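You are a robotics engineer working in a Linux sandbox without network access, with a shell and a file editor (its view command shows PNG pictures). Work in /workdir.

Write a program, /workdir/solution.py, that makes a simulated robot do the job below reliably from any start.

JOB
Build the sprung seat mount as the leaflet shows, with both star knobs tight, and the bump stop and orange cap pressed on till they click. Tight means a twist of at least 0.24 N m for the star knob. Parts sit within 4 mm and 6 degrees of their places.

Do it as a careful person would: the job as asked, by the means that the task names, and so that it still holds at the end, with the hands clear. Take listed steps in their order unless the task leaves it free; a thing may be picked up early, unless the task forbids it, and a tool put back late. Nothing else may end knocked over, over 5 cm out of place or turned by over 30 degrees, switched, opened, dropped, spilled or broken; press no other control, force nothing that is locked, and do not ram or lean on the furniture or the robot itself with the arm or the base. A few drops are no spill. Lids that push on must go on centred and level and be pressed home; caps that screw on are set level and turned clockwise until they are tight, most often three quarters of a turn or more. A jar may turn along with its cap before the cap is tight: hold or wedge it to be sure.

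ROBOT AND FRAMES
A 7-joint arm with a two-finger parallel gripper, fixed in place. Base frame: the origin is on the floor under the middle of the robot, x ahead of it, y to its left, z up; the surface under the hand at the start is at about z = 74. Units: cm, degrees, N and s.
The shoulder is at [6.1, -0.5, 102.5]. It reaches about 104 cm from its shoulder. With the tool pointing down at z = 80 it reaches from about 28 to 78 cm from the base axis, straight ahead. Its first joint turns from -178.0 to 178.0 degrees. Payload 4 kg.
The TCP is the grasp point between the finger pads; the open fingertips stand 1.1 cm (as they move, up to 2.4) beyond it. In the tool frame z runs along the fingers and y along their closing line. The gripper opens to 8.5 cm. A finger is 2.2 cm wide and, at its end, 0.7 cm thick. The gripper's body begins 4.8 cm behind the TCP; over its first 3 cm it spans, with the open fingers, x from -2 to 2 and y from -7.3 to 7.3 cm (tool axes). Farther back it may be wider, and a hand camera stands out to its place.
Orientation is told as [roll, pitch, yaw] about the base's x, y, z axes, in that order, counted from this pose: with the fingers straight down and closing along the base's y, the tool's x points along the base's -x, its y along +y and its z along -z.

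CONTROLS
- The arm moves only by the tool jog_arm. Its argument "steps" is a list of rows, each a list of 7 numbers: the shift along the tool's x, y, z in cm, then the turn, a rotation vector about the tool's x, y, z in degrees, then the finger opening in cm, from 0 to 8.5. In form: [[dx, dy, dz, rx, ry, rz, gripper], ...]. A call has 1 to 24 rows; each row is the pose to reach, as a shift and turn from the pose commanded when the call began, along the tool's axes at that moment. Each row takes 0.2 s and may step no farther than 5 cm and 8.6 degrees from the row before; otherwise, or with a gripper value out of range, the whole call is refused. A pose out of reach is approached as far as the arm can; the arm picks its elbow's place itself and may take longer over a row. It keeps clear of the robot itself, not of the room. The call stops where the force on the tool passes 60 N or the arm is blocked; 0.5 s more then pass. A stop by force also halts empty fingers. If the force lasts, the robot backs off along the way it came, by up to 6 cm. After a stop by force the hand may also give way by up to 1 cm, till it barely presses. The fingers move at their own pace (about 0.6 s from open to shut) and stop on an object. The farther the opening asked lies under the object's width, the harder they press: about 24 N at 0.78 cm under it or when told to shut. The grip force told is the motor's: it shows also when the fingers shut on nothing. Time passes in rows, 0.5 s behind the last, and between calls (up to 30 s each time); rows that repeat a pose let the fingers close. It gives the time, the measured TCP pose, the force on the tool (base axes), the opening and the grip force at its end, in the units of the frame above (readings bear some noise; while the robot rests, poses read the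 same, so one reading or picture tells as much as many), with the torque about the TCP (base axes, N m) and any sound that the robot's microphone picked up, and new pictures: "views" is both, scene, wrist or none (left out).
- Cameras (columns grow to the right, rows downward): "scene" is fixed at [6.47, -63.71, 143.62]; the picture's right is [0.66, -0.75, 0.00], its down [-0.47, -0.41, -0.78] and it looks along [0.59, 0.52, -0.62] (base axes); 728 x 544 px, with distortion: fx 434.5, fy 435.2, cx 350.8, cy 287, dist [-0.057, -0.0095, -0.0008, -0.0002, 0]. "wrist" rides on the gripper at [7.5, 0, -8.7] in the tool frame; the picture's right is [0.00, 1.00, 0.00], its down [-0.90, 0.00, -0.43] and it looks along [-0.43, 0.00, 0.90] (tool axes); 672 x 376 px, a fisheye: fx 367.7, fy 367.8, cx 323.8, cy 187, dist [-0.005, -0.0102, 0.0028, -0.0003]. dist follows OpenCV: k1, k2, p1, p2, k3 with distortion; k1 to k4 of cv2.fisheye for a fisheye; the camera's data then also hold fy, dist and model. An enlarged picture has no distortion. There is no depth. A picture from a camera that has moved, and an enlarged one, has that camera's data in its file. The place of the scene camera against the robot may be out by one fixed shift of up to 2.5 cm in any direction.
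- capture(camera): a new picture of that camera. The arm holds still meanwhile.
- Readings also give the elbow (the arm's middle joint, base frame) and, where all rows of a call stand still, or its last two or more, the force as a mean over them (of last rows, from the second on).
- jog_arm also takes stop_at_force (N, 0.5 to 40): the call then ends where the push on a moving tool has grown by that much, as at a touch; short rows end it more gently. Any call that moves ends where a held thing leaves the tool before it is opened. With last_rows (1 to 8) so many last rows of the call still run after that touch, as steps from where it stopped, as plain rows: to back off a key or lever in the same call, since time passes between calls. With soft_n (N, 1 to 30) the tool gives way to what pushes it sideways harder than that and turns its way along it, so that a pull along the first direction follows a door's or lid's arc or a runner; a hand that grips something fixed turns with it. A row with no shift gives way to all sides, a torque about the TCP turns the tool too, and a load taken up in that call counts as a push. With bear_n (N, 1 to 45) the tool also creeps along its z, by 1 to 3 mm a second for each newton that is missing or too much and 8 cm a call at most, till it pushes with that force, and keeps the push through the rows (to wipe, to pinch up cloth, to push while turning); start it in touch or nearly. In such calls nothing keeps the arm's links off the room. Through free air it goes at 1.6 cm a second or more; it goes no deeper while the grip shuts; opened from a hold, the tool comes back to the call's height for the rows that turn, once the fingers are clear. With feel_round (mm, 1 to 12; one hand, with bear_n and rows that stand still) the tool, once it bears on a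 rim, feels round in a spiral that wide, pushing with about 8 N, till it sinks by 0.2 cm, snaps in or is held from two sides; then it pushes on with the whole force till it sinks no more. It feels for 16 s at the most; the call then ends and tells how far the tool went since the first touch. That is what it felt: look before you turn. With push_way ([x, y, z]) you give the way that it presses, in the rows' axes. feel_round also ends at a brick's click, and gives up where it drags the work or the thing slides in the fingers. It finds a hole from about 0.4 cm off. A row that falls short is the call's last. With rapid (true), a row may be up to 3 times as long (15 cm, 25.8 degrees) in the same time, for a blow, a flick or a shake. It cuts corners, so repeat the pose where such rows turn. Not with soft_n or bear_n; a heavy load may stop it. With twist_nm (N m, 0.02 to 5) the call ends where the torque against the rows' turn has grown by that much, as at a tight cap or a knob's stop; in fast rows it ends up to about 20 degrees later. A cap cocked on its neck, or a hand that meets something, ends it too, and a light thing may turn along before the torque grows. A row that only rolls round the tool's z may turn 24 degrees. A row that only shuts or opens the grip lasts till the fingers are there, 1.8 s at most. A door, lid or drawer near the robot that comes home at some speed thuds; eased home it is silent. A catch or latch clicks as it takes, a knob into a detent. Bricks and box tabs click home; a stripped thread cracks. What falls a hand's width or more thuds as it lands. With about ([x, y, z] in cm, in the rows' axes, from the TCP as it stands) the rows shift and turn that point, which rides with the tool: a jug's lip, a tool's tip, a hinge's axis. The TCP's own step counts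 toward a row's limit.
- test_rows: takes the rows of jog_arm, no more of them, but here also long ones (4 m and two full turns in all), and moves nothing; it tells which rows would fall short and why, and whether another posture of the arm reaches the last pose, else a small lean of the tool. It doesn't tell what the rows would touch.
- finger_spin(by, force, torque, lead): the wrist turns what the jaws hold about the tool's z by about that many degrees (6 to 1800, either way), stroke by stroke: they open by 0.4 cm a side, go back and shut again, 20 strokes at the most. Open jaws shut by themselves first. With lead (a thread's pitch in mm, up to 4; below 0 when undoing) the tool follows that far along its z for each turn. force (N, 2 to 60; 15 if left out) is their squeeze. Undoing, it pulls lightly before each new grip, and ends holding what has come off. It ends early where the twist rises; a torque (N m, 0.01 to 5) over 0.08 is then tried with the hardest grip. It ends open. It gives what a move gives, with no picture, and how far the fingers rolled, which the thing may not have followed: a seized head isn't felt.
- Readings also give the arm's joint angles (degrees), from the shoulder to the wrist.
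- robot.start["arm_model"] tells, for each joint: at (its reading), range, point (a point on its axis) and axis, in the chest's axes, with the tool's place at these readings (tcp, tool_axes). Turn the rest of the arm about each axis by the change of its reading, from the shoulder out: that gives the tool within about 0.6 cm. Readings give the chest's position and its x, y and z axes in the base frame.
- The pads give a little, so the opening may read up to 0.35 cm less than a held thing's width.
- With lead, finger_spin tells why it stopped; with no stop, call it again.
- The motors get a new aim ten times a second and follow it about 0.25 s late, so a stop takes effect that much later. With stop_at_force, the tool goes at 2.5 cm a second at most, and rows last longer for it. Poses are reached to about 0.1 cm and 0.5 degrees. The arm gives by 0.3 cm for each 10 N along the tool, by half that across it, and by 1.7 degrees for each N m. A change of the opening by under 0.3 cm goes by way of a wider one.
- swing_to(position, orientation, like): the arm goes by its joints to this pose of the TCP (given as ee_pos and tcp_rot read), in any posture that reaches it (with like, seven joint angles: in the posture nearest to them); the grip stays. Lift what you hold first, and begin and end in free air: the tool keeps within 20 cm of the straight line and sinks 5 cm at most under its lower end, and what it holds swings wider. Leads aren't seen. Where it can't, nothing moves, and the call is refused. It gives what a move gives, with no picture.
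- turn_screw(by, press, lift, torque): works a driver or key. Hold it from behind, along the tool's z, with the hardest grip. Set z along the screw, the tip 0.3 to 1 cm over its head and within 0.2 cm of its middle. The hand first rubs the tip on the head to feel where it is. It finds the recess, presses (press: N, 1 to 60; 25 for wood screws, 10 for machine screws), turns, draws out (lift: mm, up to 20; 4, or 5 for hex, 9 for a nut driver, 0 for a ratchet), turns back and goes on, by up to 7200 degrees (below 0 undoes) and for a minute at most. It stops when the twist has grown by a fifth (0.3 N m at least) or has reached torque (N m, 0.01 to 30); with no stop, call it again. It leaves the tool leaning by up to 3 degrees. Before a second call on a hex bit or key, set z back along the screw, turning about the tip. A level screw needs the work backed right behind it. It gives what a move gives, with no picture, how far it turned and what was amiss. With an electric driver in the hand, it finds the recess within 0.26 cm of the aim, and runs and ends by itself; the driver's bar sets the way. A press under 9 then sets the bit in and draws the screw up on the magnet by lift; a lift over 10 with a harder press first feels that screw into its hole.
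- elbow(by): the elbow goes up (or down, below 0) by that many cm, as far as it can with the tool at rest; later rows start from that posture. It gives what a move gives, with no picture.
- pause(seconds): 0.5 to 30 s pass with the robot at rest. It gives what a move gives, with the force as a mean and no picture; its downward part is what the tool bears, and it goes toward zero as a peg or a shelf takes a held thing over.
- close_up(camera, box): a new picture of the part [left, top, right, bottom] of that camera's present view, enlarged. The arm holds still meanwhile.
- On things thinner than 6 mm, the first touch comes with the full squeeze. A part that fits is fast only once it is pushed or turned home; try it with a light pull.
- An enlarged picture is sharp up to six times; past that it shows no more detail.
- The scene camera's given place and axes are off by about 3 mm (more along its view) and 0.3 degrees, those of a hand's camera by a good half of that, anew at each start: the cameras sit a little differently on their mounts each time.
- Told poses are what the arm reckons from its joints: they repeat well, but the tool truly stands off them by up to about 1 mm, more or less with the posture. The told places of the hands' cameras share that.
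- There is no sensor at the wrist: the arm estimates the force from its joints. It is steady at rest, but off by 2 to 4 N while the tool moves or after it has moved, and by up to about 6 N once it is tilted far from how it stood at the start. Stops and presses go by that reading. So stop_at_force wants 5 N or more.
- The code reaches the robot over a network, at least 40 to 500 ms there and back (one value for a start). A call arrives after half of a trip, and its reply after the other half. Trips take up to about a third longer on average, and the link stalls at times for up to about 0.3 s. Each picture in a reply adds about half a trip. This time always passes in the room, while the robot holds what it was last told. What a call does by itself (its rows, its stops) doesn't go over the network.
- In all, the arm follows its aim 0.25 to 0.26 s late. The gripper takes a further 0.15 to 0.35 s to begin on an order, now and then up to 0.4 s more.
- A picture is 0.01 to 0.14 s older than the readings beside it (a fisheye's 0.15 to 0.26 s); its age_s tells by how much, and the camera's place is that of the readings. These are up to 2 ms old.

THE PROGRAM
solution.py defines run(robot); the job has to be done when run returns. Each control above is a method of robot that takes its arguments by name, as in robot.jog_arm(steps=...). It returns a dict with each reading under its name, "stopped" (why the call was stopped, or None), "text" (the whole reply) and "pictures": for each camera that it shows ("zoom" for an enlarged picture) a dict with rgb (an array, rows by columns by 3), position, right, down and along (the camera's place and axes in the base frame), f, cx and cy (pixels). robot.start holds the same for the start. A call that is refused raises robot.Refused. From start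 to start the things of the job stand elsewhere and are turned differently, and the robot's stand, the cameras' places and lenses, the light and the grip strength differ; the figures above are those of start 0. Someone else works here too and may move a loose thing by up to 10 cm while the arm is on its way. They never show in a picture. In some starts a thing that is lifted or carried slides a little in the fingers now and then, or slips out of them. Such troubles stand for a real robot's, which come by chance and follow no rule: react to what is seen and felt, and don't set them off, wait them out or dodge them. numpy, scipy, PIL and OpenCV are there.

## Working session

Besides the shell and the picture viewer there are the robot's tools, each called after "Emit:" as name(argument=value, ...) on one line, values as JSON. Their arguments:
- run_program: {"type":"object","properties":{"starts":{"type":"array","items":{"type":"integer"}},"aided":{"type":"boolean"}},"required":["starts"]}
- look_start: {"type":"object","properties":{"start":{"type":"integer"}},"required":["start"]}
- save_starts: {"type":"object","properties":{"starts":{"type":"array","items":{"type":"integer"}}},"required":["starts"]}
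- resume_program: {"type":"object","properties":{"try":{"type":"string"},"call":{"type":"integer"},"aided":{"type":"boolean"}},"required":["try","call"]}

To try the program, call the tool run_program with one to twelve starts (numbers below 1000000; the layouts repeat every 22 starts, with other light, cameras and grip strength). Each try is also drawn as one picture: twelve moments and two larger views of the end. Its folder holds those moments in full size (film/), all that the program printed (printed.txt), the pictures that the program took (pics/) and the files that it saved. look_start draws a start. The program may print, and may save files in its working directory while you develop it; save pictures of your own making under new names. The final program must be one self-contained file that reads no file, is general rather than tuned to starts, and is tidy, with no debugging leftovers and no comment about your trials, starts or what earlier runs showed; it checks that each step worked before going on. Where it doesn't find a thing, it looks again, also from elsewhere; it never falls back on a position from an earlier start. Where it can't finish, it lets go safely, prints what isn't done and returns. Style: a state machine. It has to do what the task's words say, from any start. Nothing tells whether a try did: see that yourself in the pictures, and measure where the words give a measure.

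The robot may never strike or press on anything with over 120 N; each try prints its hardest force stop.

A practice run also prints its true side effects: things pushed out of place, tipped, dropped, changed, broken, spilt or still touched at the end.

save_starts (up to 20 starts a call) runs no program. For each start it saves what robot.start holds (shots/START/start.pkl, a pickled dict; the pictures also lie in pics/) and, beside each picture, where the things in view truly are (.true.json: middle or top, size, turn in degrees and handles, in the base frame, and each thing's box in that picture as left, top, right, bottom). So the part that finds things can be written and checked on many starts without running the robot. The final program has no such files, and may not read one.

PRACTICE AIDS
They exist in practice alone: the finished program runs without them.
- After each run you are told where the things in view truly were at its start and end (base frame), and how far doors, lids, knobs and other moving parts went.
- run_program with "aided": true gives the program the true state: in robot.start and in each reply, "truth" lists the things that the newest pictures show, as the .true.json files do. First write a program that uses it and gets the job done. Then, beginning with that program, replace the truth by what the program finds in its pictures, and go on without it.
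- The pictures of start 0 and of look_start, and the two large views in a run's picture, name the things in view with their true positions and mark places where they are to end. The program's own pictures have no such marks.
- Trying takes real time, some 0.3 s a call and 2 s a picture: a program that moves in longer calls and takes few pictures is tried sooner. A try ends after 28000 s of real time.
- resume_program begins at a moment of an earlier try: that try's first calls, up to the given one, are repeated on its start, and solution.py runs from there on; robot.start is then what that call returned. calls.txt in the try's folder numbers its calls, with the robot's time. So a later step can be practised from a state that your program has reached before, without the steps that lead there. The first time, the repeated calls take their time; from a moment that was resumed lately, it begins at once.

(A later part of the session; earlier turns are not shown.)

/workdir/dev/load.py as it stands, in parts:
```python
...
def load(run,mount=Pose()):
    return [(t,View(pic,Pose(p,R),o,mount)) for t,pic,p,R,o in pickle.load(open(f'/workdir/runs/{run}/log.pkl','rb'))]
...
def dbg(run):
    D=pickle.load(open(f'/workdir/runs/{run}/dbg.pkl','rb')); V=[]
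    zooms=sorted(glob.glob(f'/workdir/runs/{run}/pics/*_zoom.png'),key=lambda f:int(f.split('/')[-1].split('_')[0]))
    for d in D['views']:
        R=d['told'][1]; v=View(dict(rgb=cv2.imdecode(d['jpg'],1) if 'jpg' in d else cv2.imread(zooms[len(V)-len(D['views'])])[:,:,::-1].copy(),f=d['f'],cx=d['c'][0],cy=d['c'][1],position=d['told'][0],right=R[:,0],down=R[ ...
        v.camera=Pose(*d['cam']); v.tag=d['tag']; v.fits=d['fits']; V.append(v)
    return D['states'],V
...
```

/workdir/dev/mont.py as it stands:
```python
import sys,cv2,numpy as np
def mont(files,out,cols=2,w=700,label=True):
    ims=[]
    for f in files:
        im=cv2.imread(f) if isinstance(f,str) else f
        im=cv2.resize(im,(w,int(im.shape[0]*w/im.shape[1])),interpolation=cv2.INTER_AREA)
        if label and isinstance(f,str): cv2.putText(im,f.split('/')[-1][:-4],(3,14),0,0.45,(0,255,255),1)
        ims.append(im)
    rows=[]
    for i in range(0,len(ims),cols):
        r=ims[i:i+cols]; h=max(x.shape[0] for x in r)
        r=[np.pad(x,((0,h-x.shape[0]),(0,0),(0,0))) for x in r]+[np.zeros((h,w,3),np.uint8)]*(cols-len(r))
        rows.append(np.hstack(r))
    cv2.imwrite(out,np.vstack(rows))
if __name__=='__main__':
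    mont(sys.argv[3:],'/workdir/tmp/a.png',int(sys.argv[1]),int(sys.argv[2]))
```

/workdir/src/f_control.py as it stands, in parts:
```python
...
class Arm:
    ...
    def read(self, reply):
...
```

Emit:
run_program(starts=[22,23,24,25,26,28])

```text
start 22: the program ran to its end; ended at 1267 s after 533 calls; force stops 0; side effects: none; picture: runs/028_start22/film.png
truly, at the start (base frame, cm): mount base middle [49.2, -4.4, 80.1], turned 88.0 degrees; spring seat middle [39.1, 20.9, 75.3], turned -47.0 degrees; coil spring middle [65.3, 12.8, 77.5], turned 106.0 degrees; guide bush middle [53.2, 15.7, 75.3], turned -72.0 degrees; rebound buffer middle [36.1, -24.0, 75.1], turned 28.0 degrees; spring seat middle [32.9, 30.7, 75.3], turned 76.0 degrees; coil spring middle [52.8, 26.2, 77.9], turned 88.0 degrees; guide bush middle [56.5, 43.6, 74.9], turned -40.0 degrees; rebound buffer middle [67.3, -26.1, 74.7], turned 176.0 degrees; bridge plate middle [31.1, 0.1, 77.8], turned 91.0 degrees; bearing race middle [49.1, -44.1, 74.8], turned -155.0 degrees; ball cage middle [28.1, -18.0, 74.4], turned -173.0 degrees; seat flange middle [53.8, -32.5, 75.4], turned 170.0 degrees; star knob middle [42.0, -29.9, 75.8], turned -133.0 degrees; star knob middle [42.0, -52.6, 75.4], turned 138.0 degrees; bump stop middle [62.2, 3.2, 76.0], turned 147.0 degrees
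truly, at the end (base frame, cm): mount base middle [49.2, -4.4, 80.1], turned 88.0 degrees; spring seat middle [49.4, 3.6, 75.7], turned -69.0 degrees; coil spring middle [49.0, -12.3, 79.1], turned 84.0 degrees; rebound buffer middle [49.4, 3.5, 84.6], turned 69.0 degrees; spring seat middle [49.0, -12.4, 75.7], turned 18.0 degrees; coil spring middle [49.5, 3.6, 79.1], turned 64.0 degrees; guide bush middle [49.0, -12.4, 82.5], turned -94.0 degrees; rebound buffer middle [49.0, -12.4, 84.7], turned -174.0 degrees; bridge plate middle [49.2, -4.4, 86.0], turned 89.0 degrees; bearing race middle [49.2, -4.4, 84.4], turned 26.0 degrees; seat flange middle [49.2, -4.3, 86.7], turned -164.0 degrees; star knob middle [49.4, 3.6, 86.7], turned -102.0 degrees; star knob middle [48.9, -12.4, 86.8], turned 70.0 degrees; bump stop middle [49.2, -4.4, 76.8], turned 115.0 degrees; pivot cap middle [49.2, -4.4, 88.6], turned 45.0 degrees; plate rest middle [33.6, -7.0, 74.7], turned -72.0 degrees
#61 DROP spring seat insert at base [-11.2   0.   14.3]
#104 DROP bump stop carry at base [ 0.  -0.  14.3]
#299 DROP rebound buffer insert at base [-6.6  0.9 16.5]
#427 DROP bearing race carry at base [-3.  -1.3 16.6]
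The seat mount is built.
calls 533 pics 161 t 1267 real 2464 cpu 85 MB 363

start 23: the program ran to its end; ended at 1440 s after 678 calls; force stops 0; side effects: none; picture: runs/028_start23/film.png
truly, at the start (base frame, cm): mount base middle [52.0, 34.6, 80.1], turned 0.0 degrees; spring seat middle [23.9, 40.3, 75.3], turned 133.0 degrees; coil spring middle [25.5, 65.2, 77.9], turned 35.0 degrees; guide bush middle [17.7, 56.7, 75.3], turned 180.0 degrees; rebound buffer middle [51.1, 6.5, 75.1], turned 137.0 degrees; spring seat middle [5.6, 49.9, 75.3], turned -29.0 degrees; coil spring middle [30.5, 37.1, 77.5], turned -131.0 degrees; guide bush middle [10.5, 36.5, 74.9], turned 88.0 degrees; rebound buffer middle [73.4, -13.4, 74.7], turned -81.0 degrees; bridge plate middle [27.7, 18.3, 77.4], turned 142.0 degrees; bearing race middle [43.9, 12.7, 74.4], turned 117.0 degrees; ball cage middle [61.5, 7.2, 74.8], turned -86.0 degrees; seat flange middle [71.3, 20.4, 75.4], turned -178.0 degrees; star knob middle [57.9, -3.7, 75.5], turned 161.0 degrees; star knob middle [73.1, 5.0, 75.8], turned 46.0 degrees; bump stop middle [27.3, 46.4, 76.4], turned -169.0 degrees
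truly, at the end (base frame, cm): mount base middle [52.0, 34.6, 80.1], turned 0.0 degrees; spring seat middle [44.0, 34.6, 75.7], turned 110.0 degrees; coil spring middle [60.0, 34.6, 79.1], turned 0.0 degrees; guide bush middle [60.0, 34.7, 82.5], turned 41.0 degrees; rebound buffer middle [44.0, 34.6, 84.6], turned 174.0 degrees; spring seat middle [60.0, 34.7, 75.7], turned -86.0 degrees; coil spring middle [44.0, 34.7, 79.1], turned -138.0 degrees; guide bush middle [44.0, 34.6, 82.5], turned -62.0 degrees; rebound buffer middle [60.0, 34.7, 84.7], turned -39.0 degrees; bridge plate middle [52.0, 34.6, 86.0], turned -179.0 degrees; seat flange middle [52.0, 34.6, 86.7], turned -160.0 degrees; star knob middle [44.0, 34.6, 86.7], turned 152.0 degrees; star knob middle [60.0, 34.7, 86.8], turned -104.0 degrees; bump stop middle [52.0, 34.6, 76.8], turned 158.0 degrees; pivot cap middle [46.7, 36.1, 84.8], turned 116.0 degrees; plate rest middle [34.1, 21.1, 74.7], turned -31.0 degrees
#158 DROP guide bush insert at base [10.9  1.5 14.2]
#204 DROP guide bush insert at base [-6.8 -0.3 14.2]
#328 DROP star knob insert at base [ 6.7  0.2 16.6]
#372 STOP it turns too hard, or the strokes slip, at about 0.36 N m
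#377 search star knob
#385 survey star knob
#452 DROP bearing race insert at base [ 1.8  1.7 16.6]
#463 snagged bearing race
#476 set_down bearing race
#569 DROP orange cap insert at base [ 0.1  0.  16.5]
#590 make_room orange cap
#590 nudge orange cap
#599 make_room orange cap
#599 nudge orange cap
#608 make_room orange cap
#608 nudge orange cap
#617 make_room orange cap
#617 nudge orange cap
#617 search orange cap
#638 make_room orange cap
#638 nudge orange cap
#647 make_room orange cap
#647 nudge orange cap
#656 make_room orange cap
#656 nudge orange cap
#666 make_room orange cap
#666 nudge orange cap
#666 search orange cap
#678 survey orange cap
DEV ABORT orange cap
calls 678 pics 241 t 1440 real 2903 cpu 258 MB 370

start 24: the program ran to its end; ended at 924 s after 560 calls; force stops 0; side effects: none; picture: runs/028_start24/film.png
truly, at the start (base frame, cm): mount base middle [48.3, 31.3, 80.1], turned 133.0 degrees; spring seat middle [11.2, 47.0, 75.3], turned 60.0 degrees; coil spring middle [26.1, 62.3, 77.9], turned -34.0 degrees; guide bush middle [39.8, 65.3, 74.9], turned -161.0 degrees; rebound buffer middle [79.1, -3.7, 74.7], turned -62.0 degrees; spring seat middle [19.1, 37.1, 75.3], turned 68.0 degrees; coil spring middle [47.0, 46.7, 77.5], turned 59.0 degrees; guide bush middle [24.3, 53.6, 75.3], turned -124.0 degrees; rebound buffer middle [83.6, 10.5, 75.1], turned -176.0 degrees; bridge plate middle [34.9, 28.1, 78.0], turned 138.0 degrees; bearing race middle [43.5, 1.4, 74.4], turned -109.0 degrees; ball cage middle [62.8, 2.0, 74.8], turned 3.0 degrees; seat flange middle [69.8, 12.3, 75.4], turned -137.0 degrees; star knob middle [58.5, 8.6, 75.8], turned 111.0 degrees; star knob middle [88.0, -1.1, 75.4], turned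 115.0 degrees; bump stop middle [34.3, 51.8, 76.4], turned 114.0 degrees
truly, at the end (base frame, cm): mount base middle [48.3, 31.4, 80.1], turned 133.0 degrees; spring seat middle [42.9, 37.3, 75.7], turned 29.0 degrees; coil spring middle [43.0, 37.3, 79.1], turned -58.0 degrees; guide bush middle [53.8, 25.6, 82.5], turned 159.0 degrees; spring seat middle [53.9, 25.5, 75.7], turned -48.0 degrees; coil spring middle [54.0, 25.7, 79.1], turned -81.0 degrees; guide bush middle [42.9, 37.2, 82.5], turned -153.0 degrees; bridge plate middle [44.3, 27.7, 78.4], turned 133.0 degrees; bearing race middle [43.5, 1.4, 74.4], turned -109.0 degrees; ball cage middle [62.8, 2.0, 74.8], turned 3.0 degrees; seat flange middle [69.8, 12.3, 75.4], turned -137.0 degrees; star knob middle [58.5, 8.6, 75.8], turned 111.0 degrees; bump stop middle [48.3, 31.4, 76.8], turned 94.0 degrees; pivot cap middle [63.7, 31.9, 74.8], turned 73.0 degrees; plate rest middle [38.9, 17.7, 74.7], turned -45.0 degrees; leaflet middle [70.2, 50.2, 87.3], turned -48.0 degrees
#37 DROP spring seat insert at base [ 5.5  0.  14.2]
#79 set_down spring seat
#96 set_down spring seat
#113 set_down spring seat
#130 set_down spring seat
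#147 set_down spring seat
#164 set_down spring seat
#181 set_down spring seat
#202 DROP spring seat insert at base [-8.  -0.  15.6]
The coil spring slipped out of the fingers.
#323 set_down coil spring
#340 set_down coil spring
#357 set_down coil spring
#383 STOP stopped in row 2: it sank and bears again, or is held from two sides; the commanded pose is now the measured o
#484 DROP bridge plate insert at base [ 0.   2.  14.3]
#490 search bridge plate
#496 survey bridge plate
#512 search bridge plate
#518 survey bridge plate
#532 search bridge plate
#538 survey bridge plate
#554 search bridge plate
#560 survey bridge plate
DEV ABORT bridge plate
calls 560 pics 171 t 924 real 1515 cpu 129 MB 395

start 25: the program ran to its end; ended at 777 s after 413 calls; force stops 0; side effects: none; picture: runs/028_start25/film.png
truly, at the start (base frame, cm): mount base middle [56.0, 24.8, 80.1], turned -39.0 degrees; spring seat middle [56.6, 42.4, 74.9], turned 138.0 degrees; coil spring middle [40.8, 46.2, 77.9], turned 89.0 degrees; guide bush middle [36.4, 38.6, 75.3], turned -147.0 degrees; rebound buffer middle [82.7, -2.3, 75.1], turned 70.0 degrees; spring seat middle [27.4, 42.8, 75.3], turned -177.0 degrees; coil spring middle [31.8, 22.0, 77.5], turned 125.0 degrees; guide bush middle [37.6, 59.7, 75.3], turned -99.0 degrees; rebound buffer middle [88.8, -8.0, 74.7], turned -53.0 degrees; bridge plate middle [44.7, 19.7, 78.0], turned 138.0 degrees; bearing race middle [54.7, 9.4, 74.4], turned 1.0 degrees; ball cage middle [74.1, -1.5, 74.8], turned -94.0 degrees; seat flange middle [77.4, 15.6, 75.4], turned -161.0 degrees; star knob middle [68.9, 7.0, 75.8], turned -64.0 degrees; star knob middle [78.3, -7.4, 75.8], turned 102.0 degrees; bump stop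 middle [64.9, 39.5, 76.0], turned -131.0 degrees
truly, at the end (base frame, cm): 
#35 DROP spring seat carry at base [29.7  2.3 14.4]
#104 DROP bump stop insert at base [ 0.   2.5 14.3]
#220 DROP guide bush carry at base [ 11.8 -11.9  14.3]
#238 set_down guide bush
#255 set_down guide bush
#271 STOP stopped in row 3: the held thing left the tool; the commanded pose is now the measured one
The guide bush slipped out of the fingers.
#289 set_down guide bush
#306 set_down guide bush
#323 set_down guide bush
#340 set_down guide bush
The guide bush slipped out of the fingers.
#374 set_down guide bush
#391 set_down guide bush
#408 set_down guide bush
DEV ABORT guide bush
calls 413 pics 112 t 776 real 1190 cpu 76 MB 370

start 26: the program ran to its end; ended at 605 s after 332 calls; force stops 0; side effects: none; picture: runs/028_start26/film.png
truly, at the start (base frame, cm): mount base middle [52.3, 26.8, 80.1], turned -40.0 degrees; spring seat middle [14.6, 54.9, 74.9], turned 33.0 degrees; coil spring middle [40.5, 63.7, 77.5], turned -65.0 degrees; guide bush middle [26.3, 18.2, 74.9], turned -60.0 degrees; rebound buffer middle [75.4, 2.3, 75.1], turned 134.0 degrees; spring seat middle [25.9, 37.6, 75.3], turned -50.0 degrees; coil spring middle [56.6, 45.1, 77.5], turned 134.0 degrees; guide bush middle [34.3, 48.7, 75.3], turned 79.0 degrees; rebound buffer middle [68.5, -11.8, 75.1], turned 30.0 degrees; bridge plate middle [44.6, 17.9, 78.0], turned 135.0 degrees; bearing race middle [81.2, -16.3, 74.4], turned -11.0 degrees; ball cage middle [78.1, 21.5, 74.4], turned 169.0 degrees; seat flange middle [68.3, 7.2, 75.4], turned 67.0 degrees; star knob middle [80.3, 5.1, 75.8], turned -119.0 degrees; star knob middle [59.8, -12.2, 75.5], turned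 35.0 degrees; bump stop middle [45.1, 55.7, 76.0], turned -30.0 degrees
truly, at the end (base frame, cm): mount base middle [52.3, 26.8, 80.1], turned -40.0 degrees; coil spring middle [40.5, 63.7, 77.5], turned -65.0 degrees; guide bush middle [26.3, 18.2, 74.9], turned -60.0 degrees; spring seat middle [46.1, 32.0, 75.7], turned -77.0 degrees; coil spring middle [56.6, 45.1, 77.5], turned 134.0 degrees; guide bush middle [34.3, 48.7, 75.3], turned 79.0 degrees; bridge plate middle [44.6, 17.9, 78.0], turned 135.0 degrees; bearing race middle [81.2, -16.3, 74.4], turned -11.0 degrees; ball cage middle [78.1, 21.5, 74.4], turned 169.0 degrees; bump stop middle [39.3, 42.8, 76.1], turned -125.0 degrees; kitting tray middle [28.7, 42.8, 74.7], turned -45.0 degrees; plate rest middle [40.7, 20.2, 74.7], turned -35.0 degrees; leaflet middle [74.6, 49.4, 87.3], turned -38.0 degrees
#62 DROP spring seat insert at base [-9.1  0.7 14.3]
#86 set_down spring seat
#132 DROP bump stop insert at base [ 0.1  0.7 14.2]
#156 set_down bump stop
#174 set_down bump stop
#191 set_down bump stop
#208 set_down bump stop
#225 set_down bump stop
#242 set_down bump stop
#259 set_down bump stop
#276 set_down bump stop
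#293 set_down bump stop
#310 set_down bump stop
#327 set_down bump stop
DEV ABORT bump stop
calls 332 pics 93 t 605 real 997 cpu 83 MB 347

start 28: the program ran to its end; ended at 1276 s after 642 calls; force stops 0; side effects: none; picture: runs/028_start28/film.png
truly, at the start (base frame, cm): mount base middle [50.2, -9.5, 80.1], turned 90.0 degrees; spring seat middle [27.4, 12.0, 74.9], turned -25.0 degrees; coil spring middle [44.5, 28.1, 77.9], turned 116.0 degrees; guide bush middle [62.4, 3.1, 74.9], turned -45.0 degrees; rebound buffer middle [28.0, -38.3, 74.7], turned -88.0 degrees; spring seat middle [33.0, 24.5, 75.3], turned 25.0 degrees; coil spring middle [55.8, 40.0, 77.5], turned 54.0 degrees; guide bush middle [62.7, 25.2, 75.1], turned -90.0 degrees; rebound buffer middle [47.2, -36.1, 75.1], turned 121.0 degrees; bridge plate middle [28.2, -8.9, 76.6], turned -91.0 degrees; bearing race middle [54.4, -36.9, 74.8], turned 89.0 degrees; ball cage middle [35.7, -20.3, 74.4], turned 3.0 degrees; seat flange middle [68.3, -39.8, 75.0], turned -37.0 degrees; star knob middle [28.0, -52.2, 75.4], turned -129.0 degrees; star knob middle [51.8, -46.2, 75.8], turned 159.0 degrees; bump stop middle [62.9, -13.0, 76.0], turned -78.0 degrees
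truly, at the end (base frame, cm): mount base middle [50.2, -9.4, 80.1], turned 90.0 degrees; spring seat middle [50.3, -17.5, 75.7], turned 49.0 degrees; coil spring middle [50.2, -1.5, 79.1], turned 77.0 degrees; guide bush middle [50.3, -17.4, 82.5], turned -140.0 degrees; rebound buffer middle [50.3, -17.4, 84.7], turned 84.0 degrees; spring seat middle [50.3, -1.5, 75.7], turned -14.0 degrees; coil spring middle [50.2, -17.5, 79.1], turned -24.0 degrees; guide bush middle [50.3, -1.4, 82.5], turned -115.0 degrees; rebound buffer middle [50.2, -1.4, 84.7], turned 160.0 degrees; bridge plate middle [50.3, -9.5, 86.0], turned -90.0 degrees; bearing race middle [54.4, -36.9, 74.8], turned 89.0 degrees; ball cage middle [35.7, -20.3, 74.4], turned 3.0 degrees; seat flange middle [68.3, -39.8, 75.0], turned -37.0 degrees; star knob middle [69.5, 1.3, 75.4], turned -12.0 degrees; star knob middle [50.2, -1.4, 86.8], turned -97.0 degrees; bump stop middle [50.2, -9.4, 76.8], turned -94.0 degrees
#35 DROP spring seat carry at base [14.3  5.8 14.2]
#65 search spring seat
#85 set_down spring seat
#103 set_down spring seat
#121 DROP spring seat carry at base [ 0.3 -3.9 28.1]
#139 set_down spring seat
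#230 DROP coil spring carry at base [-5.2 -2.2 14.2]
#277 DROP guide bush insert at base [ 8.  -0.  14.2]
#325 set_down guide bush
#395 DROP rebound buffer insert at base [ 7.5  0.3 16.6]
#474 DROP rebound buffer carry at base [-8.  -0.  16.6]
#495 snagged rebound buffer
#536 DROP star knob insert at base [ 6.4 -1.  16.4]
#584 search star knob
#592 search star knob
#602 search star knob
#612 search star knob
#622 search star knob
#632 search star knob
#642 search star knob
DEV ABORT star knob
calls 642 pics 212 t 1276 real 2317 cpu 175 MB 332
```

```bash
cd /workdir && f(){ awk -v a=$2 -v b=$3 '/^== /{n=substr($3,2)+0} n>=a&&n<b' runs/$1/log.txt | grep "plan_grasp\|fit_load\|plan_mount\|== set_down\|$4" | cut -c1-170; }; f 028_start24 38 135 "+ spring seat"; echo; f 028_start26 133 200 "+ bump"; echo; f 028_start25 220 262 "+ guide"
```

```text
   + spring seat [46.9 32.9 75.6] t177 s1.54 d8
   plan_grasp spring seat [11.2 47.  75.1] t0 s2.00 d50 -> [83.73 47.33 77.47 -0.04 -0.   53.32] op 4.7 w 2.87 cost 0.56
   + spring seat [11.2 47.  75.1] t0 s2.00 d50
   fit_load spring seat at[0.11 0.08 3.32] axis[-0.  0. -1.] sup 0.87 agr 0.87 seen 0.92 ev 169
   plan_mounting [190, np.float64(3.9)]
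   fit_load spring seat at[0.11 0.01 3.32] axis[-0.  0. -1.] sup 0.90 agr 0.90 seen 0.90 ev 178
   plan_grasp spring seat [46.9 32.9 75.6] t178 s1.76 d39 -> [ 38.28  51.85  77.65  32.28 -42.26  39.01] op 6.8 w 5.0 cost 11.83
   + spring seat [46.9 32.9 75.6] t178 s1.76 d39
   fit_load spring seat at[-0.39  0.02  1.3 ] axis[-0.82  0.01  0.58] sup 0.94 agr 0.94 seen 1.00 ev 115
   plan_mounting None
== set_down #79 spring seat try 1
   + spring seat [31.1 43.3 76.8] t90 s2.00 d0
   plan_grasp spring seat [31.2 43.6 76.8] t90 s1.67 d50 -> [60.07 50.35 77.75 23.81 -4.06 80.31] op 6.8 w 5.0 cost 6.70
   + spring seat [31.2 43.6 76.8] t90 s1.67 d50
   fit_load spring seat at[0.36 0.07 1.21] axis[-0.91 -0.   -0.41] sup 0.93 agr 0.93 seen 0.96 ev 118
   plan_mounting None
== set_down #96 spring seat try 2
   + spring seat [31.  43.3 76.8] t90 s2.00 d0
   plan_grasp spring seat [31.2 43.5 76.8] t90 s1.68 d49 -> [59.95 50.28 77.75 23.66 -4.71 78.74] op 6.8 w 5.0 cost 6.70
   + spring seat [31.2 43.5 76.8] t90 s1.68 d49
   fit_load spring seat at[0.29 0.07 1.29] axis[-0.91 -0.   -0.41] sup 0.93 agr 0.93 seen 0.95 ev 113
   plan_mounting None
== set_down #113 spring seat try 3
   + spring seat [31.  43.3 76.8] t90 s2.00 d0
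   plan_grasp spring seat [31.  43.1 76.7] t90 s1.66 d49 -> [60.   49.84 77.72 24.1  -1.35 86.78] op 6.8 w 5.0 cost 6.69
   + spring seat [31.  43.1 76.7] t90 s1.66 d49
   fit_load spring seat at[0.3  0.06 1.26] axis[-0.91 -0.   -0.41] sup 0.92 agr 0.92 seen 0.94 ev 113
   plan_mounting None
== set_down #130 spring seat try 4
   + spring seat [31.  43.3 76.7] t90 s2.00 d0

   + bump stop [47.1 22.  76. ] t178 s1.59 d13
   plan_grasp bump stop [47.1 22.  76. ] t179 s1.55 d55 -> [28.35 47.2  77.89 -5.04 30.6   9.  ] op 5.4 w 3.6 cost 11.36
   + bump stop [47.1 22.  76. ] t179 s1.55 d55
   fit_load bump stop at[-0.5   0.05  0.17] axis[ 0.51 -0.02  0.86] sup 0.75 agr 0.79 seen 0.98 ev 129
   plan_mounting None
== set_down #156 bump stop try 2
   + bump stop [38.8 43.1 76.2] t90 s2.00 d0
   plan_grasp bump stop [38.6 42.8 76.1] t90 s1.62 d52 -> [53.19 53.85 77.2  24.06 -3.93 80.73] op 5.4 w 3.6 cost 7.10
   + bump stop [38.6 42.8 76.1] t90 s1.62 d52
   fit_load bump stop at[1.01 0.03 1.68] axis[-0.91  0.01 -0.41] sup 0.71 agr 0.83 seen 0.96 ev 115
   plan_mounting None
== set_down #174 bump stop try 3
   + bump stop [38.8 43.  76.2] t90 s2.00 d0
   plan_grasp bump stop [38.8 43.  76.1] t90 s1.64 d53 -> [53.1  54.22 77.21 23.67 -4.73 78.71] op 5.4 w 3.6 cost 6.70
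   + bump stop [38.8 43.  76.1] t90 s1.64 d53
   fit_load bump stop at[0.93 0.02 1.67] axis[-0.91 -0.   -0.41] sup 0.73 agr 0.84 seen 0.96 ev 125
   plan_mounting None
== set_down #191 bump stop try 4
   + bump stop [38.9 43.2 76.1] t90 s2.00 d0
   plan_grasp bump stop [38.9 43.2 76.1] t90 s1.63 d52 -> [53.11 54.39 77.17 22.75 -8.02 70.59] op 5.4 w 3.6 cost 6.72
   + bump stop [38.9 43.2 76.1] t90 s1.63 d52

   + guide bush [55.1 43.4 74.2] t7 s1.62 d11
   plan_grasp guide bush [55.1 43.4 74.7] t180 s2.01 d50 -> [ 42.01  65.24  76.45 -32.21 -16.24 -63.11] op 6.8 w 5.0 cost 14.34
   + guide bush [55.1 43.4 74.7] t180 s2.01 d50
   fit_load guide bush at[ 0.   -0.06  1.  ] axis[-0.59  0.    0.81] sup 0.97 agr 0.97 seen 0.99 ev 195
   plan_mounting None
== set_down #238 guide bush try 2
   + guide bush [56.6 42.4 74.8] t180 s2.00 d0
   plan_grasp guide bush [56.6 42.4 74.6] t180 s2.00 d50 -> [ 39.96  65.96  76.2   -0.04   0.03 -51.37] op 6.8 w 5.0 cost 14.54
   + guide bush [56.6 42.4 74.6] t180 s2.00 d50
   fit_load guide bush at[-0.03 -0.    0.59] axis[ 0. -0.  1.] sup 0.95 agr 0.95 seen 1.00 ev 204
   plan_mounting None
== set_down #255 guide bush try 3
   + guide bush [56.6 42.5 74.7] t180 s2.00 d0
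   plan_grasp guide bush [56.6 42.4 74.7] t180 s2.01 d50 -> [ 39.98  66.06  76.2   -0.12   0.1  -43.74] op 6.8 w 5.0 cost 14.53
   + guide bush [56.6 42.4 74.7] t180 s2.01 d50
```

```bash
cd /workdir && grep -n "picture" runs/028_start24/log.txt | awk '$4>="#484"' | sed -n '1,400p' | grep "#48[5-9]\|#49[0-9]" | head -5; grep "picture" runs/028_start28/log.txt | grep "#5[4-9][0-9]" | head -30 | awk '{printf "%s%s%s ",$2,$3,$4}'; echo; grep "picture" runs/028_start23/log.txt | grep "#5[7-9][0-9]"  | awk '{printf "%s%s%s ",$2,$3,$4}'; echo;  awk '/^== /{n=substr($3,2)+0} n>=574&&n<612' runs/028_start28/log.txt | grep -v "^   #\|cpu\|picture\|fit_base" | cut -c1-150
```

```text
1148:   picture 141 #490 after_loss f363
1157:   picture 142 #492 search f363
1160:   picture 143 #494 search f363
1163:   picture 144 #496 search f363
169#542verify 170#544verify 171#545verify 172#547verify 173#548verify 174#550find 175#551find 176#554approach 177#560lift 178#562carry 179#563carry 180#575tighten 181#576tighten 182#584verify 183#586search 184#588search 185#590search 186#592find 187#594search 188#596search 189#598search 
176#575verify 177#577verify 178#578verify 179#580verify 180#581verify 181#583find 182#584find 183#586find 184#587find 185#589find 186#590find 187#592find 188#593find 189#595find 190#596find 191#598find 192#599find 
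== verify #582 star knob try 2
   fit_on_pin star knob at[ 8.02  0.02 11.25] axis[0.01 0.   1.  ] sup 0.99 agr 0.99 seen 1.00 ev 69
   colour_share 0.8384615384615385
The star knob is on.
== choose #584 star knob try 0
== search #584 star knob try 1
#584 search star knob
   + star knob [68.9  1.3 75.4] t5 s1.21 d7
== choose #590 star knob try 1
== find #590 star knob try 2
   - rebound buffer [70.4  1.5 75.5] t103 s1.27 d7
   - star knob [68.9  1.3 75.4] t5 s1.21 d7
   + rebound buffer [69.   1.9 74.7] t0 s1.11 d14
== choose #592 star knob try 2
== search #592 star knob try 3
#592 search star knob
   - rebound buffer [69.   1.9 74.7] t0 s1.11 d14
   + ?yellow [69.5  1.6 75.3] t0 s0.00 d13
   + star knob [68.8  1.3 75.4] t5 s1.16 d5
== choose #600 star knob try 3
== find #600 star knob try 4
   - star knob [68.8  1.3 75.4] t5 s1.16 d5
== choose #602 star knob try 4
== search #602 star knob try 5
#602 search star knob
   + star knob [69.7  1.6 75.4] t179 s1.32 d4
== choose #610 star knob try 5
== find #610 star knob try 6
   - star knob [69.7  1.6 75.4] t179 s1.32 d4
```

```bash
cd /workdir && cat > tmp/t3.py <<'EOF'
exec(open('/workdir/dev/load.py').read())
ims=[]
for run,ns in (('028_start24',(141,142)),('028_start28',(185,186)),('028_start23',(181,182))):
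    S,V=dbg(run)
    for n in ns: ims.append((255*(V[n].rgb[:,:,::-1]/255.)**.8).astype(np.uint8))
mont(ims,'/workdir/tmp/a.png',3,520)
EOF
python tmp/t3.py
```

```text
(no output)
```

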